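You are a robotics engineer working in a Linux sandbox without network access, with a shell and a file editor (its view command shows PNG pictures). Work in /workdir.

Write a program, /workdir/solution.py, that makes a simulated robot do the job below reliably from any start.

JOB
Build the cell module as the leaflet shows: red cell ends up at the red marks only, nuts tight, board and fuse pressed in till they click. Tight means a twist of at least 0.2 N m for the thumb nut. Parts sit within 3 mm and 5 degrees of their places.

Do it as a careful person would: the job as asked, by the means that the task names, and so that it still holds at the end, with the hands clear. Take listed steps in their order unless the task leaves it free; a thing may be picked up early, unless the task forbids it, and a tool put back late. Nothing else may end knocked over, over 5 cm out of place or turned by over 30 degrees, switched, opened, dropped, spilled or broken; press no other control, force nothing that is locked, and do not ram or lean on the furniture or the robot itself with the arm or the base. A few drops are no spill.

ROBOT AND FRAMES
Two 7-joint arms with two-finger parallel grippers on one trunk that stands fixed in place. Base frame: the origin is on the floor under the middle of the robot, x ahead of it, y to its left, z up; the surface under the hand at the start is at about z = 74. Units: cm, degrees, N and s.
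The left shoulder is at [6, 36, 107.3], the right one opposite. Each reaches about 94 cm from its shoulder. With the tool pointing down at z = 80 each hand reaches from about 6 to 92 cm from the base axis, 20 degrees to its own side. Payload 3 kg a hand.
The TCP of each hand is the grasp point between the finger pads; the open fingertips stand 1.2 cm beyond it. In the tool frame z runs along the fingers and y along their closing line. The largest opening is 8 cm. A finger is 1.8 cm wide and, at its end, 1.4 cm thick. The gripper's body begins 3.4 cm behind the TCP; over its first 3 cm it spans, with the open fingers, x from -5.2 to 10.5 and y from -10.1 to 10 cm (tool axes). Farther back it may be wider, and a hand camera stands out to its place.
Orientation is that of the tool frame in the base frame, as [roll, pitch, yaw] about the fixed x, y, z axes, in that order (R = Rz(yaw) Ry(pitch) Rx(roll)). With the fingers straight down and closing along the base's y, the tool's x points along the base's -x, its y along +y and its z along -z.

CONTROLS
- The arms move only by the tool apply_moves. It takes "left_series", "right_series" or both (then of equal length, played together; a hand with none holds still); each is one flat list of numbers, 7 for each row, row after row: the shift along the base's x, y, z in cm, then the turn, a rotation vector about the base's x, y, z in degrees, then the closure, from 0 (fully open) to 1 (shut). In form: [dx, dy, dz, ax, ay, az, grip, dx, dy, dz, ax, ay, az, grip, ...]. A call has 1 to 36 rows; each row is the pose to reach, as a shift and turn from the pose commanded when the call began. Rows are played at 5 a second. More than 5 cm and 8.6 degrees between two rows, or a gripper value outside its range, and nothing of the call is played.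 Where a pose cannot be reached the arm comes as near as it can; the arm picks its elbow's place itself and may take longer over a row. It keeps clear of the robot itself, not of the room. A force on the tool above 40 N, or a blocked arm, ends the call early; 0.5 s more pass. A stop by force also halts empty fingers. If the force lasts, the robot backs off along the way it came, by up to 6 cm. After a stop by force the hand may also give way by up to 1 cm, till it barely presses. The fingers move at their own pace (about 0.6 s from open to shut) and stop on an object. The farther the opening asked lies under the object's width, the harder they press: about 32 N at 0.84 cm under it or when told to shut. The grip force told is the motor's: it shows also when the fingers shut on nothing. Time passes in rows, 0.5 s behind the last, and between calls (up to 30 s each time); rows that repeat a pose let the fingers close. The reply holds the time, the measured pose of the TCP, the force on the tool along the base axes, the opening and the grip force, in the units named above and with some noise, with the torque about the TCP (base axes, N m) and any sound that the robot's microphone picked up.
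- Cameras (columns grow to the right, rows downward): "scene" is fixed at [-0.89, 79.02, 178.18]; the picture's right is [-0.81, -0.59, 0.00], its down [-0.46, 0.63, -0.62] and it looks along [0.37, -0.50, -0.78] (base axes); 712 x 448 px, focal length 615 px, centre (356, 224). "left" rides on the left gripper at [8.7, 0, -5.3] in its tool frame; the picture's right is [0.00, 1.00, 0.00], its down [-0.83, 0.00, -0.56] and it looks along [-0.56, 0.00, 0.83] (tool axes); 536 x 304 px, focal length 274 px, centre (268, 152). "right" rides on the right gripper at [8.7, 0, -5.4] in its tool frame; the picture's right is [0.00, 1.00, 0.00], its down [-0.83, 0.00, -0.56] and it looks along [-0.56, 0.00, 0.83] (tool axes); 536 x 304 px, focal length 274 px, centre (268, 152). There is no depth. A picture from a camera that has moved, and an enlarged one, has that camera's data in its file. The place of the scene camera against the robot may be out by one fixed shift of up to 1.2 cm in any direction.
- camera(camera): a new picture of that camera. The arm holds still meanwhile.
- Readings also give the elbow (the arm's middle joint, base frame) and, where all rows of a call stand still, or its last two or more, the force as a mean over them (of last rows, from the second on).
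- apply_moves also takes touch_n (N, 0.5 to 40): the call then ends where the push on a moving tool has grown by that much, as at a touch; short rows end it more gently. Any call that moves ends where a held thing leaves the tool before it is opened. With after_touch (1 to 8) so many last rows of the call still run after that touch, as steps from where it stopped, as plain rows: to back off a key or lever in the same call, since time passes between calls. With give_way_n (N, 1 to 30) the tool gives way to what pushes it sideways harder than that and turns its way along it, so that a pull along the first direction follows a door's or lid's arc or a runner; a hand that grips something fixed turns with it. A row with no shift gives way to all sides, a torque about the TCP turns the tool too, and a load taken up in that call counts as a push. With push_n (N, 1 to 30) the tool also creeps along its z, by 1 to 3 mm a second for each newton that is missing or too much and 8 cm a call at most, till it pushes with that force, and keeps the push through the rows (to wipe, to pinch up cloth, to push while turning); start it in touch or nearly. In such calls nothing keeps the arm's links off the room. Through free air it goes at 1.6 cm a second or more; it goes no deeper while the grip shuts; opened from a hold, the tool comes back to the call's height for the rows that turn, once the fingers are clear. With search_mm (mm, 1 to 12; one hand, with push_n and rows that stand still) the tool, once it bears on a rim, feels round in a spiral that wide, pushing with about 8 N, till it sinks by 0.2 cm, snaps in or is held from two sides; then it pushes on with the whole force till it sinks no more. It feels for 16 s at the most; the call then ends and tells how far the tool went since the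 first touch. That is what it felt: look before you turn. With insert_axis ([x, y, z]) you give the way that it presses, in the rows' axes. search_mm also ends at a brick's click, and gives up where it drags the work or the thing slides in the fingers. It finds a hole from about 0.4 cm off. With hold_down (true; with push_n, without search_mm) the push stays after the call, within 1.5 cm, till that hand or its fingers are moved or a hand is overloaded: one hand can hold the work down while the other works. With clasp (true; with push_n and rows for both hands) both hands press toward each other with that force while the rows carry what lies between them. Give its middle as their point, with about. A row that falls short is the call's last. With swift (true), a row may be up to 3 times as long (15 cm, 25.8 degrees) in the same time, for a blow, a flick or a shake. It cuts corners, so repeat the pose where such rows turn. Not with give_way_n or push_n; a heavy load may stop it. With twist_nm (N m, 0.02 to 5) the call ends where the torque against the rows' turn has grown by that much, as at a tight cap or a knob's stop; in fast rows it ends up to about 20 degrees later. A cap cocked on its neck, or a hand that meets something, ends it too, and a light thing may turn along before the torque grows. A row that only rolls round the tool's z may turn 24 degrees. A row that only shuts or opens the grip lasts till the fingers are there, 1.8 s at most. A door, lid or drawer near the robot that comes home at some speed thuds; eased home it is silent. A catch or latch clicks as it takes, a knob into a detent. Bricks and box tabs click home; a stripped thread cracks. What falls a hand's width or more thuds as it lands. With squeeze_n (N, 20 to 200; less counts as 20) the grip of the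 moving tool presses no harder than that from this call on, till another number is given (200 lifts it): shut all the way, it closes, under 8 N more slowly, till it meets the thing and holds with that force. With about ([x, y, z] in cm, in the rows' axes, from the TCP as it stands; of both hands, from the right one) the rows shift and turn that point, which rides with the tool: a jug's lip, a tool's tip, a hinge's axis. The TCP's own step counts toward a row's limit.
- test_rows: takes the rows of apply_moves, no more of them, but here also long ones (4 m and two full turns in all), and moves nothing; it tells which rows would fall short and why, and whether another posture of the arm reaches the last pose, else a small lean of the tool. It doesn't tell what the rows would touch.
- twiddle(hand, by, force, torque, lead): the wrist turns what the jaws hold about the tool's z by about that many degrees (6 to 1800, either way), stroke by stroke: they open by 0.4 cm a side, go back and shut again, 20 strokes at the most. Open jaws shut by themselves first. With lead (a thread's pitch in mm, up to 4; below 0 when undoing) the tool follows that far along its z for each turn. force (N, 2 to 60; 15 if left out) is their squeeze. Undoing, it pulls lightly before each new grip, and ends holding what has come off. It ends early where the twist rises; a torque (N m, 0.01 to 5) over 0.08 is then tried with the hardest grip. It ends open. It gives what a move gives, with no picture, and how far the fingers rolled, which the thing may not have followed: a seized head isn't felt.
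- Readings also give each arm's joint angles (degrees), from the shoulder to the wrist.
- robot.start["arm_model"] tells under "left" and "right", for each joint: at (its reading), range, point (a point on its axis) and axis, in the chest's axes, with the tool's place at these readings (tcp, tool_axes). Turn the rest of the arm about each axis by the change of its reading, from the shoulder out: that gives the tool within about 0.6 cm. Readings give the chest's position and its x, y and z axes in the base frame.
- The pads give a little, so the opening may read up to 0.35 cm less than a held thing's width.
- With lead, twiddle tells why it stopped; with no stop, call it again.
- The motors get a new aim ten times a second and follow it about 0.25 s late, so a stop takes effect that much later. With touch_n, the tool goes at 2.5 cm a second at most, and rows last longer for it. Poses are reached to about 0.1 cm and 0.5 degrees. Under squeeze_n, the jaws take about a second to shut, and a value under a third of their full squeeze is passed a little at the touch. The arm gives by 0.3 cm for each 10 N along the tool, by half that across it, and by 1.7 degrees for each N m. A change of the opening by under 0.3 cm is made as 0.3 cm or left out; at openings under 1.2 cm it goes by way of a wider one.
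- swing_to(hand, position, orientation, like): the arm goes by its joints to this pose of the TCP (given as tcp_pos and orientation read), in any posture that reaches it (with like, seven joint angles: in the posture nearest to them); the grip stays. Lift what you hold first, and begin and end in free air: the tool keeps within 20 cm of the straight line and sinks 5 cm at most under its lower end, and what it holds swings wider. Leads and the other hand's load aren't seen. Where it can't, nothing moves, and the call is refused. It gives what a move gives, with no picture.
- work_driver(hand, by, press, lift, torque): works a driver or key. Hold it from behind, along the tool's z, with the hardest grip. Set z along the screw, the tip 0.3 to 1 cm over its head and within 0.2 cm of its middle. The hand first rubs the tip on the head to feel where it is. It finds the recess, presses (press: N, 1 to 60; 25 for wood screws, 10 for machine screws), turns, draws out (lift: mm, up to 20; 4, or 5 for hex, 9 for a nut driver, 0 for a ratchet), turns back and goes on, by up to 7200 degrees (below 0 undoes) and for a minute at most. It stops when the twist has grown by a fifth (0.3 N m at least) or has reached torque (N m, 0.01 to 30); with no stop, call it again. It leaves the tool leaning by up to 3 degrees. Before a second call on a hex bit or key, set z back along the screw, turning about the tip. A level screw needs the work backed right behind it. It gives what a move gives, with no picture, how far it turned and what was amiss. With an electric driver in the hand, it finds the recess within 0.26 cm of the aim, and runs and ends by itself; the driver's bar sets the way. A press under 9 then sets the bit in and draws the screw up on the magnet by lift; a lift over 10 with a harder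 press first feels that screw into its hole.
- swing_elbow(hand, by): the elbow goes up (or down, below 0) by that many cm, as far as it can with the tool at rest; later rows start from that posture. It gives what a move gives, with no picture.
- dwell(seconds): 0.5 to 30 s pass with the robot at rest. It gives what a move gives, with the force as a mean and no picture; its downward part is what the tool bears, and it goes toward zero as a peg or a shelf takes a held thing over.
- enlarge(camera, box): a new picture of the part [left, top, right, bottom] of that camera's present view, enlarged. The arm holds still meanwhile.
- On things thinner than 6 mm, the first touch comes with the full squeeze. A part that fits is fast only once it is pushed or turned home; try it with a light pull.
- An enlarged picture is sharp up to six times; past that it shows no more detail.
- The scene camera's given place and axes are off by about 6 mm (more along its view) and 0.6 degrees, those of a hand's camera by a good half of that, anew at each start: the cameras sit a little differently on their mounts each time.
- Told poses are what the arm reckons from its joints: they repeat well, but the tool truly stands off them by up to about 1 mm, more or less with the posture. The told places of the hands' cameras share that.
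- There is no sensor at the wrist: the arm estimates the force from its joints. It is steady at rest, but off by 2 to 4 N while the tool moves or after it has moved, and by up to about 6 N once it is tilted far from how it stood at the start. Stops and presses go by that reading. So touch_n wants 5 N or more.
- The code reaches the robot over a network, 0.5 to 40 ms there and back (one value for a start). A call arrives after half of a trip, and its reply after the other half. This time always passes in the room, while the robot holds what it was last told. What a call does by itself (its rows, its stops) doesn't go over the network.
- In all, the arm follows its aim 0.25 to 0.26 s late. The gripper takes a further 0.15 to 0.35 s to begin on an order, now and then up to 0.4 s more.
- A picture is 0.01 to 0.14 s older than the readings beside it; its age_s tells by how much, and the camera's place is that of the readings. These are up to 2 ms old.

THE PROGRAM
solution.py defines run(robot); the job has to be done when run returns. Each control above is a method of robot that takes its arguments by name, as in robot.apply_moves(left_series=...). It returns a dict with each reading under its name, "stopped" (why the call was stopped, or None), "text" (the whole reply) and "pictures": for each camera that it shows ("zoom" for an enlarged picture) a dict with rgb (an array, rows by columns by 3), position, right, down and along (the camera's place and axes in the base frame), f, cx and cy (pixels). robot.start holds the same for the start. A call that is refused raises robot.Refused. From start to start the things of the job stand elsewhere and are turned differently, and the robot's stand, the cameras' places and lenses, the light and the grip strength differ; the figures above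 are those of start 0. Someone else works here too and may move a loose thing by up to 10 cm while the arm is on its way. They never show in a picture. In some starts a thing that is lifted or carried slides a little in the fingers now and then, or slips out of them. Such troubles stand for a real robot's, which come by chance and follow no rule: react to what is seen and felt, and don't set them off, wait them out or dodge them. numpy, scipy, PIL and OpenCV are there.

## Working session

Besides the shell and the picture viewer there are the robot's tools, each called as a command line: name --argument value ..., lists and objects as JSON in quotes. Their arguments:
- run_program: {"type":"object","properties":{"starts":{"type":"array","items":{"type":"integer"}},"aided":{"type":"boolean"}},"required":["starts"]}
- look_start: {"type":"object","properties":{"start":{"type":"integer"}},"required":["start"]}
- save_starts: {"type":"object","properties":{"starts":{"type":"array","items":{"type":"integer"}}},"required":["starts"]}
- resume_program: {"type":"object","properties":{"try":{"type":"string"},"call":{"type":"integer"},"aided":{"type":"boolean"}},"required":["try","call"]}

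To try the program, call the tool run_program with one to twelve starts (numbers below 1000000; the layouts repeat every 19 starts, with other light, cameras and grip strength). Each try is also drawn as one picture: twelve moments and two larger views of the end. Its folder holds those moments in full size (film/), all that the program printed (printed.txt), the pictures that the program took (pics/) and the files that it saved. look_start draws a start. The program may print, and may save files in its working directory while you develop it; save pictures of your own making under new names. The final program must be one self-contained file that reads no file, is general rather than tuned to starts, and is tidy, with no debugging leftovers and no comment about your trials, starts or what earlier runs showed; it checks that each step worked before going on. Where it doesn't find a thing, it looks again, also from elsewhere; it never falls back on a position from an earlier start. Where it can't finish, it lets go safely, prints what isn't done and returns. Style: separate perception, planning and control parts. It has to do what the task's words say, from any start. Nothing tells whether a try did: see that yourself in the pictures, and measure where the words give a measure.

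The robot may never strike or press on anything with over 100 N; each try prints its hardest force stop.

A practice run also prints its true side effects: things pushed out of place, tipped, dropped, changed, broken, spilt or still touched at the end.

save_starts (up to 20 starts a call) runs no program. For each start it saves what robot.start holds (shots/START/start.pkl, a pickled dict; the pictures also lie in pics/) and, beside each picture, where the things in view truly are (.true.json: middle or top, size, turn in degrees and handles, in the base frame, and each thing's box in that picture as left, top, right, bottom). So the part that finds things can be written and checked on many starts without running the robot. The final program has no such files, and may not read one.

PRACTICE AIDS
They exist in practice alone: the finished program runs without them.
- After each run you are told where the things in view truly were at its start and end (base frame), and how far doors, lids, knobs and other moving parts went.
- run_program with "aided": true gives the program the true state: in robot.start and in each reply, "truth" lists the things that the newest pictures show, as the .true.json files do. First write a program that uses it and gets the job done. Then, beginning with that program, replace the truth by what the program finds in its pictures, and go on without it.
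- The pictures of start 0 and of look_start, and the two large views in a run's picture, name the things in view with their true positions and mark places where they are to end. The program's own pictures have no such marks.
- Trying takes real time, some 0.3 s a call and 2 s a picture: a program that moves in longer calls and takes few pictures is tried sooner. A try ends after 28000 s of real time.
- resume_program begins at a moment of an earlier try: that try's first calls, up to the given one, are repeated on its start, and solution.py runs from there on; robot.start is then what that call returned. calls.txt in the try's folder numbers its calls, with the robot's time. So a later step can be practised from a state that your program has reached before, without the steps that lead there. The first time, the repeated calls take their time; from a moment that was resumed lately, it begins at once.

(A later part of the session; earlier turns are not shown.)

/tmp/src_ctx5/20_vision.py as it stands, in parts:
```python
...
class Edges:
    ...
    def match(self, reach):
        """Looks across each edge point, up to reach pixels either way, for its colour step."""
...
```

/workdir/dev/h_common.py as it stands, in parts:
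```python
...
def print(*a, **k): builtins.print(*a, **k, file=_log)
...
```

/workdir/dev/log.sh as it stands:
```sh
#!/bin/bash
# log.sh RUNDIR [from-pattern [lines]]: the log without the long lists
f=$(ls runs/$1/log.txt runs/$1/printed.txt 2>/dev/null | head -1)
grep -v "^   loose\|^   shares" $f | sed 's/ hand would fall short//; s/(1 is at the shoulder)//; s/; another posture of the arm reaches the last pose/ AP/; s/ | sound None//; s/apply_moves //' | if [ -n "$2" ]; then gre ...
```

run_program --starts '[19,20,21,22,24,25,28,31,32,33,35,36]' --aided true

```text
start 19: the program ran to its end; ended at 1508 s after 869 calls; force stops 0; side effects: none; picture: runs/047_start19/film.png
truly, at the start (base frame, cm): battery base middle [49.6, 2.6, 79.4], turned -89.0 degrees; battery cell middle [46.5, 31.2, 77.9], turned 103.0 degrees; battery cell middle [37.7, 25.0, 77.9], turned 150.0 degrees; battery cell middle [52.3, 28.4, 77.9], turned -163.0 degrees; battery cell middle [41.7, 30.0, 77.9], turned -116.0 degrees; battery cell middle [30.2, 31.5, 77.5], turned -127.0 degrees; battery cell middle [48.3, 23.4, 77.9], turned -22.0 degrees; battery cell middle [36.3, 12.3, 77.5], turned -6.0 degrees; battery cell middle [50.5, 36.2, 77.9], turned 72.0 degrees; battery cell middle [38.6, 21.1, 77.9], turned 119.0 degrees; battery cell middle [54.9, 17.2, 75.0], turned -169.0 degrees; battery cell middle [42.6, 26.1, 77.9], turned -147.0 degrees; battery cell middle [36.8, 28.9, 77.9], turned -100.0 degrees; battery cell middle [45.6, 35.1, 77.9], turned -53.0 degrees; long contact strip middle [30.3, -1.7, 74.7], turned -97.0 degrees; clamp bar middle [44.9, -22.1, 75.0], turned -89.0 degrees
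truly, at the end (base frame, cm): battery base middle [49.5, 2.5, 79.4], turned -89.0 degrees; battery cell middle [47.5, 5.1, 78.2], turned 74.0 degrees; battery cell middle [47.7, -5.0, 78.2], turned 168.0 degrees; battery cell middle [51.3, 5.1, 78.2], turned -142.0 degrees; battery cell middle [47.6, -2.5, 78.2], turned -51.0 degrees; battery cell middle [47.6, 0.1, 78.2], turned -5.0 degrees; battery cell middle [47.4, 9.9, 78.2], turned 43.0 degrees; battery cell middle [47.5, 7.4, 78.2], turned 104.0 degrees; battery cell middle [51.3, 10.1, 78.2], turned 95.0 degrees; battery cell middle [47.5, 2.5, 78.2], turned -176.0 degrees; battery cell middle [51.4, 2.5, 78.2], turned -82.0 degrees; long contact strip middle [47.6, 2.5, 81.8], turned -89.0 degrees; clamp bar middle [49.5, 2.6, 83.6], turned -89.0 degrees; thumb nut middle [49.6, -7.7, 84.1], turned -89.0 degrees; thumb nut middle [49.3, 12.7, 84.1], turned -2.0 degrees; protection board middle [49.5, 4.6, 84.4], turned -89.0 degrees
END call 869 real 1255 recoveries 2 []

start 20: the program ran to its end; ended at 1868 s after 1087 calls; force stops 0; side effects: none; picture: runs/047_start20/film.png
truly, at the start (base frame, cm): battery base middle [54.0, -0.1, 79.4], turned 91.0 degrees; battery cell middle [57.5, 29.0, 77.9], turned 90.0 degrees; battery cell middle [47.5, 25.0, 77.9], turned 137.0 degrees; battery cell middle [62.5, 25.0, 77.9], turned -176.0 degrees; battery cell middle [52.5, 29.0, 77.9], turned -129.0 degrees; battery cell middle [59.1, 43.2, 77.5], turned -158.0 degrees; battery cell middle [57.5, 21.0, 77.9], turned -35.0 degrees; battery cell middle [52.5, 21.0, 77.9], turned 12.0 degrees; battery cell middle [53.5, 43.3, 77.5], turned -65.0 degrees; battery cell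 middle [47.5, 21.0, 77.9], turned 106.0 degrees; battery cell middle [75.6, 25.3, 77.5], turned 111.0 degrees; battery cell middle [52.5, 25.0, 77.9], turned -160.0 degrees; battery cell middle [39.1, 20.2, 77.5], turned 106.0 degrees; battery cell middle [57.5, 33.0, 77.9], turned -66.0 degrees; long contact strip middle [42.2, -10.5, 74.7], turned -109.0 degrees; short contact strip middle [48.1, -30.3, 74.7], turned 67.0 degrees
truly, at the end (base frame, cm): battery base middle [53.9, -0.1, 79.4], turned 91.0 degrees; battery cell middle [52.1, -5.1, 78.2], turned 108.0 degrees; battery cell middle [51.9, 4.8, 78.2], turned 128.0 degrees; battery cell middle [52.0, -2.6, 78.2], turned 159.0 degrees; battery cell middle [55.8, 4.9, 78.2], turned -49.0 degrees; battery cell middle [55.8, 2.5, 78.2], turned -24.0 degrees; battery cell middle [52.1, -7.5, 78.2], turned -139.0 degrees; battery cell middle [51.9, 2.4, 78.2], turned 82.0 degrees; battery cell middle [55.7, 7.4, 78.2], turned 107.0 degrees; battery cell middle [52.0, -0.1, 78.2], turned -95.0 degrees; short contact strip middle [52.0, -1.3, 81.8], turned 91.0 degrees; clamp bar middle [53.9, -0.1, 83.6], turned 91.0 degrees; thumb nut middle [53.7, 10.1, 84.1], turned 18.0 degrees; thumb nut middle [54.1, -10.3, 84.2], turned -19.0 degrees; protection board middle [53.9, -2.1, 84.4], turned 91.0 degrees; fuse middle [53.8, 5.5, 85.0], turned 91.0 degrees
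END call 1087 real 1659 recoveries 6 []

start 21: the program ran to its end; ended at 1104 s after 690 calls; force stops 0; side effects: pack cell8 on the floor; picture: runs/047_start21/film.png
truly, at the start (base frame, cm): battery base middle [51.4, -8.0, 79.4], turned -101.0 degrees; battery cell middle [41.4, 29.4, 77.5], turned -93.0 degrees; battery cell middle [42.5, 15.0, 77.9], turned 137.0 degrees; battery cell middle [64.1, 13.7, 75.0], turned -93.0 degrees; battery cell middle [47.5, 19.0, 77.9], turned -129.0 degrees; battery cell middle [35.9, 18.7, 77.5], turned -23.0 degrees; battery cell middle [52.5, 11.0, 77.9], turned -35.0 degrees; battery cell middle [47.5, 11.0, 77.9], turned 12.0 degrees; battery cell middle [69.0, 15.6, 77.5], turned 140.0 degrees; battery cell middle [42.5, 11.0, 77.9], turned 106.0 degrees; battery cell middle [63.9, 19.2, 77.5], turned -60.0 degrees; battery cell middle [47.5, 15.0, 77.9], turned -160.0 degrees; battery cell middle [42.5, 19.0, 77.9], turned -113.0 degrees; battery cell middle [52.5, 23.0, 77.9], turned -66.0 degrees; long contact strip middle [38.8, -32.7, 74.7], turned 76.0 degrees; short contact strip middle [45.7, -37.0, 74.7], turned 91.0 degrees
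truly, at the end (base frame, cm): battery base middle [51.4, -8.0, 79.4], turned -101.0 degrees; battery cell middle [52.8, -10.9, 78.2], turned -134.0 degrees; battery cell middle [49.4, -7.7, 78.2], turned 126.0 degrees; battery cell middle [53.7, -6.0, 78.2], turned 42.0 degrees; battery cell middle [52.3, -13.3, 78.2], turned -155.0 degrees; battery cell middle [50.9, -0.4, 78.2], turned -21.0 degrees; battery cell middle [50.3, -2.8, 78.2], turned -45.0 degrees; battery cell middle [48.9, -10.1, 78.2], turned 0.0 degrees; battery cell middle [48.8, 24.6, 1.1], turned 17.0 degrees; battery cell middle [48.5, -12.6, 78.2], turned 92.0 degrees; battery cell middle [50.0, -5.2, 78.2], turned -104.0 degrees; battery cell middle [54.2, -3.5, 78.2], turned -171.0 degrees; battery cell middle [48.0, -15.0, 78.2], turned -139.0 degrees; battery cell middle [53.3, -8.4, 78.2], turned -92.0 degrees; long contact strip middle [38.8, -32.7, 74.7], turned 76.0 degrees; short contact strip middle [45.7, -37.0, 74.7], turned 91.0 degrees
END call 690 real 1138 recoveries 10 ['cell 1 of the short row']

start 22: the program ran to its end; ended at 2035 s after 1135 calls; force stops 0; side effects: none; picture: runs/047_start22/film.png
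truly, at the start (base frame, cm): battery base middle [50.6, -13.8, 79.4], turned 83.0 degrees; battery cell middle [47.5, 14.0, 77.9], turned 90.0 degrees; battery cell middle [37.5, 10.0, 77.9], turned 137.0 degrees; battery cell middle [59.9, 12.2, 75.0], turned 92.0 degrees; battery cell middle [42.5, 14.0, 77.9], turned -129.0 degrees; battery cell middle [31.2, 19.1, 77.5], turned -4.0 degrees; battery cell middle [47.5, 6.0, 77.9], turned -35.0 degrees; battery cell middle [42.5, 6.0, 77.9], turned 12.0 degrees; battery cell middle [42.5, 27.0, 77.5], turned -7.0 degrees; battery cell middle [37.5, 6.0, 77.9], turned 106.0 degrees; battery cell middle [51.1, 1.1, 77.5], turned -9.0 degrees; battery cell middle [42.5, 10.0, 77.9], turned -160.0 degrees; battery cell middle [37.5, 14.0, 77.9], turned -113.0 degrees; battery cell middle [47.5, 18.0, 77.9], turned -66.0 degrees; long contact strip middle [34.6, -24.9, 74.7], turned -122.0 degrees; short contact strip middle [33.6, -44.4, 74.7], turned -105.0 degrees
truly, at the end (base frame, cm): battery base middle [50.8, -13.9, 79.4], turned 83.0 degrees; battery cell middle [49.1, -11.2, 78.2], turned -10.0 degrees; battery cell middle [49.4, -8.8, 78.2], turned 119.0 degrees; battery cell middle [48.6, -16.2, 78.2], turned -33.0 degrees; battery cell middle [48.2, -18.7, 78.2], turned -151.0 degrees; battery cell middle [53.5, -6.8, 78.2], turned -86.0 degrees; battery cell middle [51.8, -21.5, 78.2], turned 5.0 degrees; battery cell middle [47.9, -21.1, 78.2], turned -89.0 degrees; battery cell middle [53.3, -9.3, 78.2], turned -167.0 degrees; battery cell middle [53.0, -11.7, 78.2], turned -120.0 degrees; battery cell middle [48.8, -13.7, 78.2], turned -88.0 degrees; long contact strip middle [52.7, -14.1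, 81.8], turned 83.0 degrees; short contact strip middle [48.7, -14.9, 81.8], turned 83.0 degrees; clamp bar middle [50.7, -14.0, 83.6], turned 83.0 degrees; thumb nut middle [49.6, -24.1, 84.1], turned 162.0 degrees; thumb nut middle [52.0, -3.8, 84.1], turned 152.0 degrees
END call 1135 real 1747 recoveries 5 []

start 24: the program ran to its end; ended at 1427 s after 854 calls; force stops 0; side effects: none; picture: runs/047_start24/film.png
truly, at the start (base frame, cm): battery base middle [64.6, 0.7, 79.4], turned -94.0 degrees; battery cell middle [61.7, 28.4, 77.9], turned 94.0 degrees; battery cell middle [52.1, 23.7, 77.9], turned 141.0 degrees; battery cell middle [67.0, 24.8, 77.9], turned -172.0 degrees; battery cell middle [56.8, 28.0, 77.9], turned -125.0 degrees; battery cell middle [51.8, 38.4, 77.5], turned 172.0 degrees; battery cell middle [62.4, 20.4, 77.9], turned -31.0 degrees; battery cell middle [57.4, 20.1, 77.9], turned 16.0 degrees; battery cell middle [60.0, 41.5, 77.5], turned -128.0 degrees; battery cell middle [52.4, 19.7, 77.9], turned 110.0 degrees; battery cell middle [67.3, 20.8, 77.9], turned 157.0 degrees; battery cell middle [57.1, 24.0, 77.9], turned -156.0 degrees; battery cell middle [47.4, 38.9, 77.5], turned -84.0 degrees; battery cell middle [61.4, 32.4, 77.9], turned -62.0 degrees; long contact strip middle [46.0, -27.3, 74.7], turned 89.0 degrees; short contact strip middle [52.5, -31.5, 74.7], turned -99.0 degrees
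truly, at the end (base frame, cm): battery base middle [64.6, 0.5, 79.4], turned -94.0 degrees; battery cell middle [67.1, 7.9, 78.2], turned 56.0 degrees; battery cell middle [62.2, -6.7, 78.2], turned 154.0 degrees; battery cell middle [63.0, 5.6, 78.2], turned -143.0 degrees; battery cell middle [62.8, 3.1, 78.2], turned 141.0 degrees; battery cell middle [62.4, -4.3, 78.2], turned -49.0 degrees; battery cell middle [63.1, 8.1, 78.2], turned 28.0 degrees; battery cell middle [62.5, -1.8, 78.2], turned 141.0 degrees; battery cell middle [62.7, 0.6, 78.2], turned -174.0 degrees; long contact strip middle [62.7, 0.7, 81.8], turned -94.0 degrees; short contact strip middle [66.7, 1.7, 81.8], turned -94.0 degrees; clamp bar middle [64.7, 0.5, 83.6], turned -94.0 degrees; thumb nut middle [64.0, -9.6, 84.1], turned -35.0 degrees; thumb nut middle [65.3, 10.7, 84.1], turned -32.0 degrees; protection board middle [64.8, 2.5, 84.4], turned -94.0 degrees; fuse middle [64.4, -5.1, 85.1], turned -94.0 degrees
END call 854 real 1198 recoveries 2 []

start 25: the program ran to its end; ended at 1446 s after 839 calls; force stops 0; side effects: none; picture: runs/047_start25/film.png
truly, at the start (base frame, cm): battery base middle [55.1, -6.0, 79.4], turned 6.0 degrees; battery cell middle [62.5, 29.0, 77.9], turned 90.0 degrees; battery cell middle [52.5, 25.0, 77.9], turned 137.0 degrees; battery cell middle [67.5, 25.0, 77.9], turned -176.0 degrees; battery cell middle [57.5, 29.0, 77.9], turned -129.0 degrees; battery cell middle [54.8, 39.6, 77.5], turned 161.0 degrees; battery cell middle [62.5, 21.0, 77.9], turned -35.0 degrees; battery cell middle [57.5, 21.0, 77.9], turned 12.0 degrees; battery cell middle [73.9, 35.5, 77.5], turned -115.0 degrees; battery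 cell middle [52.5, 21.0, 77.9], turned 106.0 degrees; battery cell middle [64.7, 7.3, 77.5], turned -76.0 degrees; battery cell middle [57.5, 25.0, 77.9], turned -160.0 degrees; battery cell middle [44.6, 23.1, 77.5], turned 164.0 degrees; battery cell middle [62.5, 33.0, 77.9], turned -66.0 degrees; long contact strip middle [49.7, -23.1, 74.7], turned -106.0 degrees; short contact strip middle [62.0, -42.0, 74.7], turned -3.0 degrees
truly, at the end (base frame, cm): battery base middle [55.0, -6.0, 79.4], turned 6.0 degrees; battery cell middle [47.4, -4.8, 78.2], turned 36.0 degrees; battery cell middle [59.8, -3.6, 78.2], turned 128.0 degrees; battery cell middle [54.9, -4.1, 78.2], turned -139.0 degrees; battery cell middle [47.8, -8.7, 78.2], turned 91.0 degrees; battery cell middle [52.4, -4.4, 78.2], turned -170.0 degrees; battery cell middle [57.2, -3.9, 78.2], turned 154.0 degrees; battery cell middle [49.8, -4.6, 78.2], turned -106.0 degrees; short contact strip middle [53.6, -4.2, 81.8], turned 5.0 degrees; clamp bar middle [55.0, -6.0, 83.6], turned 6.0 degrees; thumb nut middle [65.1, -5.0, 84.1], turned 26.0 degrees; thumb nut middle [44.8, -7.1, 84.1], turned -95.0 degrees; protection board middle [53.0, -6.2, 84.4], turned 6.0 degrees; fuse middle [60.6, -5.4, 85.1], turned 6.0 degrees; orange shop t-shirt middle [76.3, -74.9, 78.6], its own corners (two of the hem, then the upper outer ends) [[87.8, -75.5, 74.7], [74.6, -77.3, 74.6], [86.3, -64.8, 75.1], [83.4, -81.8, 74.6]], the middle of its top edge [63.0, -72.2, 74.8], 13% lying open; shirt crate middle [75.0, -74.0, 79.5], turned -90.0 degrees
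END call 839 real 1209 recoveries 2 []

start 28: the program ran to its end; ended at 942 s after 550 calls; force stops 0; side effects: none; picture: runs/047_start28/film.png
truly, at the start (base frame, cm): battery base middle [60.4, -12.4, 79.4], turned -82.0 degrees; battery cell middle [53.6, 27.3, 77.5], turned 33.0 degrees; battery cell middle [49.0, 10.9, 77.9], turned 142.0 degrees; battery cell middle [63.9, 12.3, 77.9], turned -171.0 degrees; battery cell middle [53.6, 15.3, 77.9], turned -124.0 degrees; battery cell middle [46.1, 31.9, 77.5], turned 157.0 degrees; battery cell middle [59.3, 7.8, 77.9], turned -30.0 degrees; battery cell middle [54.3, 7.4, 77.9], turned 17.0 degrees; battery cell middle [59.6, 31.1, 77.5], turned 133.0 degrees; battery cell middle [49.3, 6.9, 77.9], turned 111.0 degrees; battery cell middle [64.3, 8.3, 77.9], turned 158.0 degrees; battery cell middle [54.0, 11.3, 77.9], turned -155.0 degrees; battery cell middle [48.6, 14.9, 77.9], turned -108.0 degrees; battery cell middle [58.2, 19.8, 77.9], turned -61.0 degrees; long contact strip middle [42.2, -22.9, 74.7], turned 98.0 degrees; short contact strip middle [46.6, -40.9, 74.7], turned 131.0 degrees
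truly, at the end (base frame, cm): battery base middle [60.4, -12.4, 79.4], turned -82.0 degrees; battery cell middle [58.1, -10.2, 78.2], turned -5.0 degrees; battery cell middle [58.4, -12.7, 78.2], turned 135.0 degrees; battery cell middle [58.8, -15.0, 78.2], turned 167.0 degrees; battery cell middle [63.0, -17.1, 78.2], turned -146.0 degrees; battery cell middle [46.1, 31.9, 77.5], turned 157.0 degrees; battery cell middle [57.8, -7.8, 78.2], turned -37.0 degrees; battery cell middle [59.5, -20.0, 78.2], turned -20.0 degrees; battery cell middle [62.0, -9.6, 78.2], turned 95.0 degrees; battery cell middle [59.2, -17.5, 78.2], turned 89.0 degrees; battery cell middle [62.7, -14.6, 78.2], turned 122.0 degrees; battery cell middle [66.2, -4.8, 76.9], turned 140.0 degrees; battery cell middle [57.5, -5.2, 78.2], turned -115.0 degrees; battery cell middle [62.3, -12.1, 78.2], turned -83.0 degrees; long contact strip middle [42.2, -22.9, 74.7], turned 98.0 degrees; short contact strip middle [46.6, -40.9, 74.7], turned 131.0 degrees
END call 550 real 1101 recoveries 8 ['cell 2 of the short row']

start 31: the program ran to its end; ended at 1659 s after 967 calls; force stops 0; side effects: none; picture: runs/047_start31/film.png
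truly, at the start (base frame, cm): battery base middle [64.8, -13.6, 79.4], turned -95.0 degrees; battery cell middle [63.3, 14.4, 77.9], turned 87.0 degrees; battery cell middle [53.1, 10.8, 77.9], turned 134.0 degrees; battery cell middle [68.1, 10.1, 77.9], turned -179.0 degrees; battery cell middle [58.3, 14.6, 77.9], turned -132.0 degrees; battery cell middle [52.7, 26.7, 77.5], turned -144.0 degrees; battery cell middle [62.9, 6.4, 77.9], turned -38.0 degrees; battery cell middle [57.9, 6.6, 77.9], turned 9.0 degrees; battery cell middle [73.1, 26.4, 77.5], turned -113.0 degrees; battery cell middle [53.0, 6.8, 77.9], turned 103.0 degrees; battery cell middle [69.8, 0.0, 75.5], turned -150.0 degrees; battery cell middle [58.1, 10.6, 77.9], turned -163.0 degrees; battery cell middle [48.3, 19.5, 77.5], turned -33.0 degrees; battery cell middle [63.5, 18.4, 77.9], turned -69.0 degrees; long contact strip middle [45.2, -42.6, 74.7], turned -81.0 degrees; short contact strip middle [46.3, -24.8, 74.7], turned 134.0 degrees
truly, at the end (base frame, cm): battery base middle [64.9, -13.7, 79.4], turned -94.0 degrees; battery cell middle [63.5, -6.1, 78.2], turned 82.0 degrees; battery cell middle [62.7, -16.0, 78.2], turned 162.0 degrees; battery cell middle [62.5, -18.4, 78.2], turned -57.0 degrees; battery cell middle [62.4, -21.0, 78.2], turned -10.0 degrees; battery cell middle [63.3, -8.6, 78.2], turned 98.0 degrees; battery cell middle [63.0, -13.6, 78.2], turned 178.0 degrees; battery cell middle [63.2, -11.1, 78.2], turned -53.0 degrees; long contact strip middle [63.0, -13.5, 81.9], turned -95.0 degrees; short contact strip middle [66.9, -12.6, 81.8], turned 85.0 degrees; clamp bar middle [64.9, -13.7, 83.6], turned -94.0 degrees; thumb nut middle [64.1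, -23.9, 84.1], turned -156.0 degrees; thumb nut middle [65.7, -3.5, 84.2], turned 89.0 degrees; protection board middle [65.1, -11.7, 84.4], turned -94.0 degrees; fuse middle [85.3, -47.1, 74.4], turned -116.0 degrees; fuse block middle [70.0, -49.0, 74.8], turned -90.0 degrees
END call 967 real 1437 recoveries 9 ['fuse']

start 32: the program ran to its end; ended at 1522 s after 868 calls; force stops 0; side effects: none; picture: runs/047_start32/film.png
truly, at the start (base frame, cm): battery base middle [53.3, -3.6, 79.4], turned 2.0 degrees; battery cell middle [49.2, 42.8, 77.5], turned -23.0 degrees; battery cell middle [46.1, 21.9, 77.9], turned 137.0 degrees; battery cell middle [61.1, 21.9, 77.9], turned -176.0 degrees; battery cell middle [51.1, 25.9, 77.9], turned -129.0 degrees; battery cell middle [40.7, 39.8, 77.5], turned 31.0 degrees; battery cell middle [56.1, 17.9, 77.9], turned -35.0 degrees; battery cell middle [51.1, 17.9, 77.9], turned 12.0 degrees; battery cell middle [60.9, 42.0, 77.5], turned -121.0 degrees; battery cell middle [46.1, 17.9, 77.9], turned 106.0 degrees; battery cell middle [67.2, 28.7, 77.5], turned -24.0 degrees; battery cell middle [51.1, 21.9, 77.9], turned -160.0 degrees; battery cell middle [46.1, 25.9, 77.9], turned -113.0 degrees; battery cell middle [56.1, 29.9, 77.9], turned -66.0 degrees; long contact strip middle [40.9, -29.5, 74.7], turned 79.0 degrees; short contact strip middle [48.2, -24.2, 74.7], turned -89.0 degrees
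truly, at the end (base frame, cm): battery base middle [53.3, -3.6, 79.4], turned 2.0 degrees; battery cell middle [50.7, -1.7, 78.2], turned -60.0 degrees; battery cell middle [53.2, -1.7, 78.2], turned 94.0 degrees; battery cell middle [60.8, -5.3, 78.2], turned 171.0 degrees; battery cell middle [55.6, -1.6, 78.2], turned -148.0 degrees; battery cell middle [58.1, -1.4, 78.2], turned -94.0 degrees; short contact strip middle [52.0, -1.7, 81.8], turned 2.0 degrees; clamp bar middle [53.2, -3.5, 83.6], turned 2.0 degrees; thumb nut middle [63.5, -3.2, 84.1], turned 79.0 degrees; protection board middle [51.2, -3.6, 84.4], turned 2.0 degrees; fuse middle [58.8, -3.2, 85.1], turned 2.0 degrees; orange shop t-shirt middle [71.3, -74.9, 78.6], its own corners (two of the hem, then the upper outer ends) [[82.8, -75.5, 74.7], [69.6, -77.3, 74.6], [81.3, -64.8, 75.1], [78.4, -81.8, 74.6]], the middle of its top edge [58.0, -72.2, 74.8], 13% lying open; shirt crate middle [70.0, -74.0, 79.5], turned -90.0 degrees; fuse block middle [65.0, -33.9, 74.8], turned -90.0 degrees
END call 868 real 1273 recoveries 3 []

start 33: the program ran to its end; ended at 1725 s after 1024 calls; force stops 2, the hardest at 40 N; side effects: none; picture: runs/047_start33/film.png
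truly, at the start (base frame, cm): battery base middle [46.4, -4.3, 79.4], turned -86.0 degrees; battery cell middle [49.9, 34.9, 77.5], turned 118.0 degrees; battery cell middle [37.5, 20.0, 77.9], turned 137.0 degrees; battery cell middle [52.5, 20.0, 77.9], turned -176.0 degrees; battery cell middle [42.5, 24.0, 77.9], turned -129.0 degrees; battery cell middle [47.5, 16.0, 77.9], turned -35.0 degrees; battery cell middle [34.3, 9.2, 77.5], turned 30.0 degrees; battery cell middle [61.9, 30.5, 77.5], turned -41.0 degrees; battery cell middle [37.5, 16.0, 77.9], turned 106.0 degrees; battery cell middle [60.9, 25.3, 77.5], turned -74.0 degrees; battery cell middle [42.5, 20.0, 77.9], turned -160.0 degrees; battery cell middle [37.5, 24.0, 77.9], turned -113.0 degrees; battery cell middle [47.5, 28.0, 77.9], turned -66.0 degrees; long contact strip middle [32.4, -33.7, 74.7], turned -94.0 degrees; short contact strip middle [41.3, -30.1, 74.7], turned -93.0 degrees; clamp bar middle [47.7, -33.1, 75.0], turned -89.0 degrees
truly, at the end (base frame, cm): battery base middle [46.1, -4.3, 79.4], turned -85.0 degrees; battery cell middle [44.0, -2.0, 78.2], turned 151.0 degrees; battery cell middle [43.8, 0.4, 78.2], turned -154.0 degrees; battery cell middle [47.5, 3.2, 78.2], turned 151.0 degrees; battery cell middle [44.2, -4.5, 78.2], turned -61.0 degrees; battery cell middle [44.8, -11.9, 78.2], turned 20.0 degrees; battery cell middle [43.6, 2.9, 78.2], turned -81.0 degrees; battery cell middle [44.4, -7.0, 78.2], turned -114.0 degrees; battery cell middle [44.7, -9.5, 78.2], turned 175.0 degrees; battery cell middle [48.5, -9.2, 78.2], turned -107.0 degrees; long contact strip middle [44.2, -4.5, 81.8], turned -85.0 degrees; short contact strip middle [48.0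, -2.9, 81.8], turned -86.0 degrees; clamp bar middle [46.2, -4.3, 83.6], turned -85.0 degrees; thumb nut middle [47.0, -14.5, 84.1], turned -121.0 degrees; thumb nut middle [45.3, 5.8, 84.1], turned 50.0 degrees; protection board middle [46.0, -2.3, 84.4], turned -85.0 degrees
END call 1024 real 1550 recoveries 9 ['fuse']

start 35: the program ran to its end; ended at 378 s after 303 calls; force stops 0; side effects: none; picture: runs/047_start35/film.png
truly, at the start (base frame, cm): battery base middle [66.4, -16.7, 79.4], turned -87.0 degrees; battery cell middle [62.5, 14.0, 77.9], turned 90.0 degrees; battery cell middle [52.5, 10.0, 77.9], turned 137.0 degrees; battery cell middle [67.5, 10.0, 77.9], turned -176.0 degrees; battery cell middle [57.5, 14.0, 77.9], turned -129.0 degrees; battery cell middle [52.9, 25.4, 77.5], turned 99.0 degrees; battery cell middle [62.5, 6.0, 77.9], turned -35.0 degrees; battery cell middle [61.1, -0.2, 77.5], turned -100.0 degrees; battery cell middle [67.5, 18.0, 77.9], turned 59.0 degrees; battery cell middle [52.5, 6.0, 77.9], turned 106.0 degrees; battery cell middle [68.1, 0.5, 77.5], turned 157.0 degrees; battery cell middle [57.5, 10.0, 77.9], turned -160.0 degrees; battery cell middle [43.4, 3.1, 77.5], turned 102.0 degrees; battery cell middle [62.5, 18.0, 77.9], turned -66.0 degrees; long contact strip middle [44.4, -34.1, 74.7], turned -73.0 degrees; short contact strip middle [51.2, -54.9, 74.7], turned 110.0 degrees
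truly, at the end (base frame, cm): battery base middle [66.4, -16.7, 79.4], turned -87.0 degrees; battery cell middle [62.5, 14.0, 77.9], turned 90.0 degrees; battery cell middle [52.5, 10.0, 77.9], turned 137.0 degrees; battery cell middle [67.5, 10.0, 77.9], turned -176.0 degrees; battery cell middle [57.5, 14.0, 77.9], turned -129.0 degrees; battery cell middle [52.9, 25.4, 77.5], turned 99.0 degrees; battery cell middle [62.5, 6.0, 77.9], turned -35.0 degrees; battery cell middle [61.1, -0.2, 77.5], turned -100.0 degrees; battery cell middle [67.5, 18.0, 77.9], turned 59.0 degrees; battery cell middle [52.5, 6.0, 77.9], turned 106.0 degrees; battery cell middle [68.1, 0.5, 77.5], turned 157.0 degrees; battery cell middle [57.5, 10.0, 77.9], turned -160.0 degrees; battery cell middle [43.4, 3.1, 77.5], turned 102.0 degrees; battery cell middle [62.5, 18.0, 77.9], turned -66.0 degrees; long contact strip middle [44.4, -34.1, 74.7], turned -73.0 degrees; short contact strip middle [51.2, -54.9, 74.7], turned 110.0 degrees
END call 303 real 350 recoveries 0 []

start 36: the program ran to its end; ended at 1581 s after 956 calls; force stops 2, the hardest at 40 N; side effects: none; picture: runs/047_start36/film.png
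truly, at the start (base frame, cm): battery base middle [55.5, 0.9, 79.4], turned -89.0 degrees; battery cell middle [52.5, 29.0, 77.9], turned 90.0 degrees; battery cell middle [42.5, 25.0, 77.9], turned 137.0 degrees; battery cell middle [57.5, 25.0, 77.9], turned -176.0 degrees; battery cell middle [47.5, 29.0, 77.9], turned -129.0 degrees; battery cell middle [42.5, 33.0, 77.9], turned -82.0 degrees; battery cell middle [52.5, 21.0, 77.9], turned -35.0 degrees; battery cell middle [47.5, 21.0, 77.9], turned 12.0 degrees; battery cell middle [52.3, 39.2, 77.5], turned 83.0 degrees; battery cell middle [42.5, 21.0, 77.9], turned 106.0 degrees; battery cell middle [61.5, 14.3, 75.0], turned -168.0 degrees; battery cell middle [47.5, 25.0, 77.9], turned -160.0 degrees; battery cell middle [36.9, 36.9, 77.5], turned 64.0 degrees; battery cell middle [52.5, 33.0, 77.9], turned -66.0 degrees; long contact strip middle [34.0, -14.8, 74.7], turned -95.0 degrees; short contact strip middle [44.4, -22.1, 74.7], turned -80.0 degrees
truly, at the end (base frame, cm): battery base middle [55.5, 0.9, 79.4], turned -89.0 degrees; battery cell middle [53.6, -1.6, 78.2], turned 61.0 degrees; battery cell middle [53.5, 5.8, 78.2], turned 123.0 degrees; battery cell middle [53.7, -6.6, 78.2], turned 155.0 degrees; battery cell middle [53.6, 0.8, 78.2], turned -49.0 degrees; battery cell middle [53.6, 3.3, 78.2], turned -2.0 degrees; battery cell middle [53.5, 8.3, 78.2], turned 55.0 degrees; battery cell middle [53.7, -4.2, 78.2], turned 92.0 degrees; battery cell middle [57.4, 8.3, 78.2], turned -138.0 degrees; battery cell middle [57.4, 5.8, 78.2], turned -174.0 degrees; long contact strip middle [53.6, 0.8, 81.9], turned -89.0 degrees; short contact strip middle [57.5, 2.1, 81.8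], turned -89.0 degrees; clamp bar middle [55.6, 0.9, 83.6], turned -89.0 degrees; thumb nut middle [55.7, -9.3, 84.1], turned -146.0 degrees; thumb nut middle [55.4, 11.1, 84.2], turned 45.0 degrees; protection board middle [55.6, 2.9, 84.4], turned -89.0 degrees
END call 956 real 1320 recoveries 3 []
```

```bash
cd /workdir; cat > dev/sum.sh <<'EOF'
#!/bin/bash
# sum.sh RUN: the setbacks of each start
cd /workdir; for d in runs/$1_*; do f=$d/log.txt; [ -f $f ] || f=$d/printed.txt; awk -v d=$d '/^== [0-9]/{cur=$0} /Looking again|Could not/{c=cur; sub(/ real.*/,"",c); sub(/call/,"|",c); print d, c, "|", $0}' $f | sed 's/runs\/[0-9]*_start//; s/Looking again for//; s/  */ /g' | cut -c1-150; done | awk -F'|' '{k=$1 $3; if(k==p){n++} else {if(p!="")print q, (n>1?"x"n:""); n=1; p=k; q=$0}} END{print q, (n>1?"x"n:"")}'
EOF
chmod +x dev/sum.sh; dev/sum.sh 047; cat runs/047_start35/log.txt | head -30 | cut -c1-200
```

```text
19 == 10 cell 3 of the short row | 297 | the cell, which slipped out of the fingers. 
19 == 12 cell 1 of the short row | 410 | strange 4.7 a thing that was moved. 
20 == 4 cell 5 of the long row | 153 | the cell, which slipped out of the fingers. 
20 == 10 cell 4 of the short row | 334 | the cell, which slipped out of the fingers. 
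20 == 11 cell 5 of the short row | 396 | strange 4.4 a thing that was moved. 
20 == 12 cell 6 of the short row | 467 | the cell, which slipped out of the fingers. x2
20 == 18 board | 946 | the board in the fingers. 
21 == 4 cell 3 of the long row | 152 | the cell, which slipped out of the fingers. 
21 == 10 cell 3 of the short row | 351 | the cell, which slipped out of the fingers. x2
21 == 12 cell 1 of the short row | 507 | a way to take the cell. x8
22 == 2 cell 3 of the long row | 105 | the cell, which slipped out of the fingers. 
22 == 9 cell 3 of the short row | 362 | the cell, which slipped out of the fingers. 
22 == 10 cell 4 of the short row | 475 | the cell, which slipped out of the fingers. 
22 == 11 cell 5 of the short row | 537 | the room round the cell. 
22 == 11 cell 5 of the short row | 571 | the cell, which slipped out of the fingers. 
24 == 12 cell 1 of the short row | 344 | the cell, which slipped out of the fingers. 
24 == 18 board | 722 | the board. 
25 == 18 board | 649 | strange 2.1 a thing that was moved. 
25 == 19 fuse | 731 | the fuse in the fingers. 
28 == 7 cell 6 of the short row | 228 | the cell, which slipped out of the fingers. 
28 == 11 cell 2 of the short row | 367 | a way to take the cell. x8
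31 == 0 cell 7 of the long row | 52 | the room round the cell. 
31 == 17 second nut | 585 | the nut. 
31 == 19 fuse | 801 | a view of the fuse. x8
32 == 10 cell 3 of the short row | 294 | the cell, which slipped out of the fingers. 
32 == 17 second nut | 552 | the nut. 
32 == 18 board | 739 | strange 2.4 a thing that was moved. 
33 == 13 blue strip | 368 | the room round the short strip. 
33 == 15 clamp bar | 489 | the clamp bar in the fingers. 
33 == 19 fuse | 796 | the fuse, which is not in its seat. 
33 == 19 fuse | 864 | a way to take the fuse. x7
35 | the base. x8
36 == 19 fuse | 766 | strange 6.5 a thing that was moved. 
36 == 19 fuse | 796 | the fuse in the fingers. 
36 == 19 fuse | 857 | strange 8.0 a thing that was moved. 
  [1]  [2]calibrated right 3 0.89 [0.96 0.91 0.96] [-0.09 -0.06 -0.01  0.13 -0.18  0.06] [ 66.33 -16.75  74.03] [-87.18   0.15]
  [3]  [4]calibrated left 0 0.00 [] [0. 0. 0. 0. 0. 0.] [ 66.33 -16.75  74.  ] [-87.18   0.  ]
Looking again for the base.
  [5]  [6]calibrated right 3 0.89 [0.96 0.96 0.94] [-0.11 -0.06 -0.01  0.1  -0.07  0.02] [ 66.31 -16.74  74.05] [-87.04   0.13]
  [7]  [8]calibrated left 0 0.00 [] [0. 0. 0. 0. 0. 0.] [ 66.31 -16.74  74.  ] [-87.04   0.  ]
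Looking again for the base.
   unwind right [-37.1, -0.1, 20.1, 112.2, 0.0, 67.6, -17.3]
  [9]  [10]  [11]calibrated right 3 0.88 [0.96 0.96 0.95] [-0.07 -0.07 -0.01  0.08 -0.27  0.12] [ 66.31 -16.74  74.04] [-87.25   0.06]
  [12]  [13]calibrated left 0 0.00 [] [0. 0. 0. 0. 0. 0.] [ 66.31 -16.74  74.  ] [-87.25   0.  ]
Looking again for the base.
   unwind right [-39.5, -0.1, 22.6, 112.0, -0.5, 68.0, -16.5]
  [14]  [15]calibrated right 3 0.89 [0.96 0.93 0.96] [-0.09 -0.05 -0.01  0.14 -0.15  0.09] [ 66.32 -16.74  74.02] [-87.16   0.05]
  [16]  [17]calibrated left 0 0.00 [] [0. 0. 0. 0. 0. 0.] [ 66.32 -16.74  74.  ] [-87.16   0.  ]
Looking again for the base.
  [18]  [19]calibrated right 3 0.89 [0.96 0.95 0.96] [-0.1  -0.05 -0.01  0.16 -0.13  0.08] [ 66.32 -16.74  74.04] [-87.1    0.13]
  [20]  [21]calibrated left 0 0.00 [] [0. 0. 0. 0. 0. 0.] [ 66.32 -16.74  74.  ] [-87.1   0. ]
Looking again for the base.
   unwind right [-37.4, 0.1, 20.4, 111.8, -0.2, 68.2, -17.0]
  [22]  [23]  [24]calibrated right 3 0.89 [0.96 0.96 0.93] [-0.09 -0.06 -0.01  0.09 -0.14  0.11] [ 66.31 -16.76  74.03] [-87.21   0.04]
  [25]  [26]calibrated left 0 0.00 [] [0. 0. 0. 0. 0. 0.] [ 66.31 -16.76  74.  ] [-87.21   0.  ]
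Looking again for the base.
   unwind right [-39.9, 0.0, 23.0, 112.0, -0.3, 67.9, -16.9]
  [27]  [28]calibrated right 3 0.89 [0.96 0.95 0.95] [-0.12 -0.06 -0.01  0.12 -0.05  0.03] [ 66.33 -16.74  74.03] [-87.06   0.06]
  [29]  [30]calibrated left 0 0.00 [] [0. 0. 0. 0. 0. 0.] [ 66.33 -16.74  74.  ] [-87.06   0.  ]
Looking again for the base.
  [31]  [32]calibrated right 3 0.87 [0.96 0.96 0.93] [-0.09 -0.06 -0.01  0.11 -0.17  0.08] [ 66.33 -16.75  74.01] [-87.12   0.15]
  [33]  [34]calibrated left 0 0.00 [] [0. 0. 0. 0. 0. 0.] [ 66.33 -16.75  74.  ] [-87.12   0.  ]
Looking again for the base.
```

```bash
cd /workdir; python3 - <<'EOF'
import glob,re
for f in sorted(glob.glob('runs/047_*/log.txt')+glob.glob('runs/036_*/log.txt')):
    out=[];n=0;seat=None
    for l in open(f):
        m=re.match(r'== (\d+) ',l)
        if m: seat=m[1]
        if 'gripped' in l and ' 0.0 [' not in l: n+=1
        m=re.search(r'hold ([\d.]+) \[([^\]]*)\] \[([^\]]*)\]',l)
        if m and float(m[1])>.55:
            v=list(map(float,m[2].split()));r=list(map(float,m[3].split()))
            if max(map(abs,v))>.22 or abs(r[1])>4: out.append('%s:(%.1f %.1f %.0f)'%(seat,v[0],v[2],r[1]))
        if 'slipped' in l: out.append('%s#%d:OUT'%(seat,n))
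    print(f.split('/')[1][4:],n,' '.join(out))
EOF
```

```text
start0 11 
start10 23 1:(-0.0 0.2 -0) 15#17:OUT
start11 16 3#4:OUT 10#12:OUT
start12 1 
start15 24 
start17 13 
start18 24 18:(-0.1 0.3 2)
start3 15 
start4 26 4#5:OUT
start6 25 3#4:OUT 10#12:OUT
start7 21 13:(-0.1 0.3 1) 18#19:OUT 18:(-0.0 0.2 -1)
start8 26 8#9:OUT 13:(-0.0 0.3 0) 18:(1.7 -2.9 -22)
start19 24 10#11:OUT
start20 30 4#5:OUT 10#12:OUT 12#16:OUT 12#17:OUT 13:(-0.0 0.5 -1) 14:(-0.1 0.5 -3) 18:(-0.0 0.4 -2)
start21 17 4#5:OUT 6:(-0.0 0.3 -0) 10#13:OUT 10#14:OUT
start22 33 2#3:OUT 9#13:OUT 10#17:OUT 11#19:OUT 15:(-0.0 0.4 -0)
start24 24 12#13:OUT
start25 22 
start28 12 7#8:OUT
start31 22 13:(-0.2 0.3 -1)
start32 23 0:(-0.0 0.2 -1) 10#11:OUT 10:(0.7 -1.1 -2) 15:(-0.0 0.3 -1)
start33 22 15:(-0.0 0.3 -1) 19:(0.5 -0.1 17)
start35 0 
start36 25 
```

```bash
cd /workdir; python3 - <<'EOF'
import glob,re
for f in sorted(glob.glob('runs/047_*/log.txt')):
    J={int(l.split()[0]):l for l in open(f.replace('log','joints'))}
    for l in open(f):
        m=re.search(r'look cell \d share \S+ \[[^\]]*\] \[([^\]]*)\] (\d+)',l)
        if m: last=(np if 0 else 0) or (' '.join('%.0f'%float(v) for v in m[1].split()),m[2])
        if 'gripped' in l: g=l.split('(')[1].split(')')[0].replace(' ','')[:26]
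        m=re.match(r'   call (\d+) .*left the tool',l)
        if m:
            n=int(m[1]);p=lambda k:re.findall(r'\[[^\]]*\]',J[k])[2] if k in J else '-'
            print(f.split('/')[1][9:],n,last,g,'|',p(n-1),p(n),l.split('sound')[1].strip())
EOF
grep -h "loose" runs/047_start21/log.txt | cut -c1-900 | python3 -c "
import sys,re
for l in list(sys.stdin)[:4]: print(re.findall(r\"\('cell'[^)]*\)\",l))"
```

```text
19 310 ('30 31 77', '0') None,2.08,120,0.0,0.0,0.0, | [30.26, 31.45, 80.78] [30.23, 31.42, 82.29] None
20 164 ('52 21 78', '0') None,2.08,-75,0.0,0.0,0.0, | [52.44, 21.05, 81.16] [52.44, 21.03, 82.7] None
20 347 ('52 29 78', '180') None,2.08,-60,0.0,0.0,0.0, | - [52.4, 29.04, 91.49] None
20 480 ('53 29 78', '180') None,2.08,-75,0.0,0.0,0.0, | - [49.81, 17.51, 92.93] thud
20 524 ('55 16 75', '86') 2,2.08,180,0,0,0,0.0,0.0 | - [55.25, 16.52, 84.67] None
21 163 ('64 19 77', '0') None,2.08,-75,0.0,0.0,0.0, | [63.79, 19.27, 80.75] [63.77, 19.28, 82.28] None
21 364 ('35 7 77', '0') None,2.08,-105,0.0,0.0,0.0 | - [35.01, 7.03, 92.71] None
21 405 ('64 14 75', '90') 2,2.08,0,0,0,12,0.0,2.3666 | - [54.81, 36.29, 87.96] thud
22 118 ('48 14 78', '0') None,2.08,-75,0.0,0.0,0.0, | - [51.2, 2.49, 92.96] thud
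22 375 ('54 26 77', '0') None,2.08,-60,0.0,0.0,0.0, | - [54.31, 26.09, 92.66] None
22 488 ('37 10 78', '180') None,2.08,-90,0.0,0.0,0.0, | - [37.43, 10.09, 82.77] None
22 585 ('55 7 76', '108') 2,2.08,180,22,0,-12,0.0,2. | [56.36, 6.76, 76.06] [56.48, 6.98, 78.24] None
24 357 ('62 29 78', '0') None,2.08,-75,0.0,0.0,0.0, | - [61.87, 28.13, 92.82] None
28 244 ('54 11 78', '180') None,2.08,120,0.0,0.0,0.0, | - [65.47, -11.32, 92.87] thud
32 308 ('49 43 77', '0') None,2.08,45,0.0,0.0,0.0,0 | - [49.94, 20.57, 92.88] thud
["('cell', 64.0, 13.8, 75.0, 87)", "('cell', 69.1, 15.5, 77.5, 0)", "('cell', 41.5, 29.4, 77.5, 0)", "('cell', 63.9, 19.2, 77.5, 0)", "('cell', 36.0, 18.8, 77.5, 0)", "('cell', 52.6, 23.0, 77.9, 180)", "('cell', 52.5, 11.0, 77.9, 180)", "('cell', 47.6, 14.9, 77.9, 180)", "('cell', 47.6, 19.0, 77.9, 180)"]
["('cell', 64.0, 13.8, 75.0, 88)", "('cell', 47.5, 15.0, 77.9, 180)"]
["('cell', 58.6, 34.5, 74.9, 90)", "('cell', 47.6, 15.0, 77.9, 180)"]
[]
```

```bash
cd /workdir; W=190 dev/log.sh 047_start21 "== 10  cell 3 of the short row call 3[89]" 48
```

```text
== 10  cell 3 of the short row call 388 real 553
  strange 0.0  [59]  look cell 2 share 0.70 [ 0.02  0.   -0.06] [64.04 13.76 74.95] 90
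  gripped left 2.0 [ 0.   0.  -2.6] (2, 2.08, 0, 0, 0, 12, 0.0, 2.3666666666666667) [-0.02 -0.01  0.04]
   call 405 STOP stopped in row 13 (left hand): the held thing left the tool; the commanded pose is now the measured one | sound thud
Looking again for the cell, which slipped out of the fingers.
== recover 2 call 406
   astray cell []
== 10  cell 3 of the short row call 429 real 676
  strange 0.0  [60]  look cell 3 share 0.72 [-0.08  0.04  0.1 ] [58.55 34.56 75.03] 90
  gripped left 2.02 [0.  0.  2.4] (2, 2.08, 0, 48, 0.0, 0.0, 0.0, 0.0) [ 0.03  0.01 -0.05]
  [61]  hold 0.81 [ 0.06 -0.02  0.  ] [ 0.15  0.59 -0.14]
  strange 0.0  put down False -0.09622555496781615
== 10  cell 3 of the short row call 455 real 704
   unwind left [-51.4, 0.3, 34.4, 111.6, 0.2, 68.4, -17.1]
  strange 0.0  [62]  look cell 1 share 0.97 [-0.09 -0.16 -0.03] [ 34.91 -15.16  77.46] 0
  gripped right 2.02 [0.  0.  3.4] (None, 2.08, 75, 0.0, 0.0, 0.0, 0.0, 0.0) [ 0.04 -0.03  0.02]
  [63]  place base 1 0.99 [ 0.03 -0.03 -0.   -0.   -0.    0.16]
  [64]  hold 0.91 [-0.02  0.01  0.02] [-0.12  0.02 -0.  ]
  [65]  place base 1 0.95 [ 0.02 -0.02 -0.01 -0.   -0.    0.  ]
   call 478 STOP stopped in row 9 (right hand): touch
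  seat True -0.13 [-1.1, 0.2, 1.6] [ 0.03 -0.  ]
  [66]  inspect 1 0.90 [ 0.04 -0.04 -0.03 -0.13  0.28  0.02]
== 11  cell 2 of the short row call 481 real 728
  strange 0.0  [67]  look cell 1 share 0.74 [-0.11  0.09 -0.01] [47.46 15.08 77.86] 180
  gripped left 2.05 [ 0.   0.  -3.4] (None, 2.08, -90, 0.0, 0.0, 0.0, 0.0, 0.0) [-0.03  0.02  0.05]
  [68]  place base 1 0.99 [-0.17  0.05 -0.01 -0.    0.   -0.09]
  [69]  hold 0.90 [-0.    0.03 -0.03] [-0.36  0.07  0.  ]
  [70]  place base 1 0.94 [ 0.05 -0.05 -0.01  0.   -0.   -0.12]
  seat False -0.12 [-0.7, 1.0, 2.3] [-0.02  0.02]
  [71]  inspect 1 0.84 [-0.01 -0.01  0.01  0.21  0.48  0.02]
== 12  cell 1 of the short row call 507 real 751
Looking again for a way to take the cell.
== recover 1 call 507
   astray cell []
== 12  cell 1 of the short row call 530 real 811
Looking again for a way to take the cell.
== recover 2 call 530
   astray cell []
== 12  cell 1 of the short row call 555 real 880
Looking again for a way to take the cell.
== recover 3 call 555
   astray cell []
== 12  cell 1 of the short row call 582 real 933
Looking again for a way to take the cell.
== recover 4 call 582
   astray cell []
== 12  cell 1 of the short row call 607 real 979
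Looking again for a way to take the cell.
== recover 5 call 607
```

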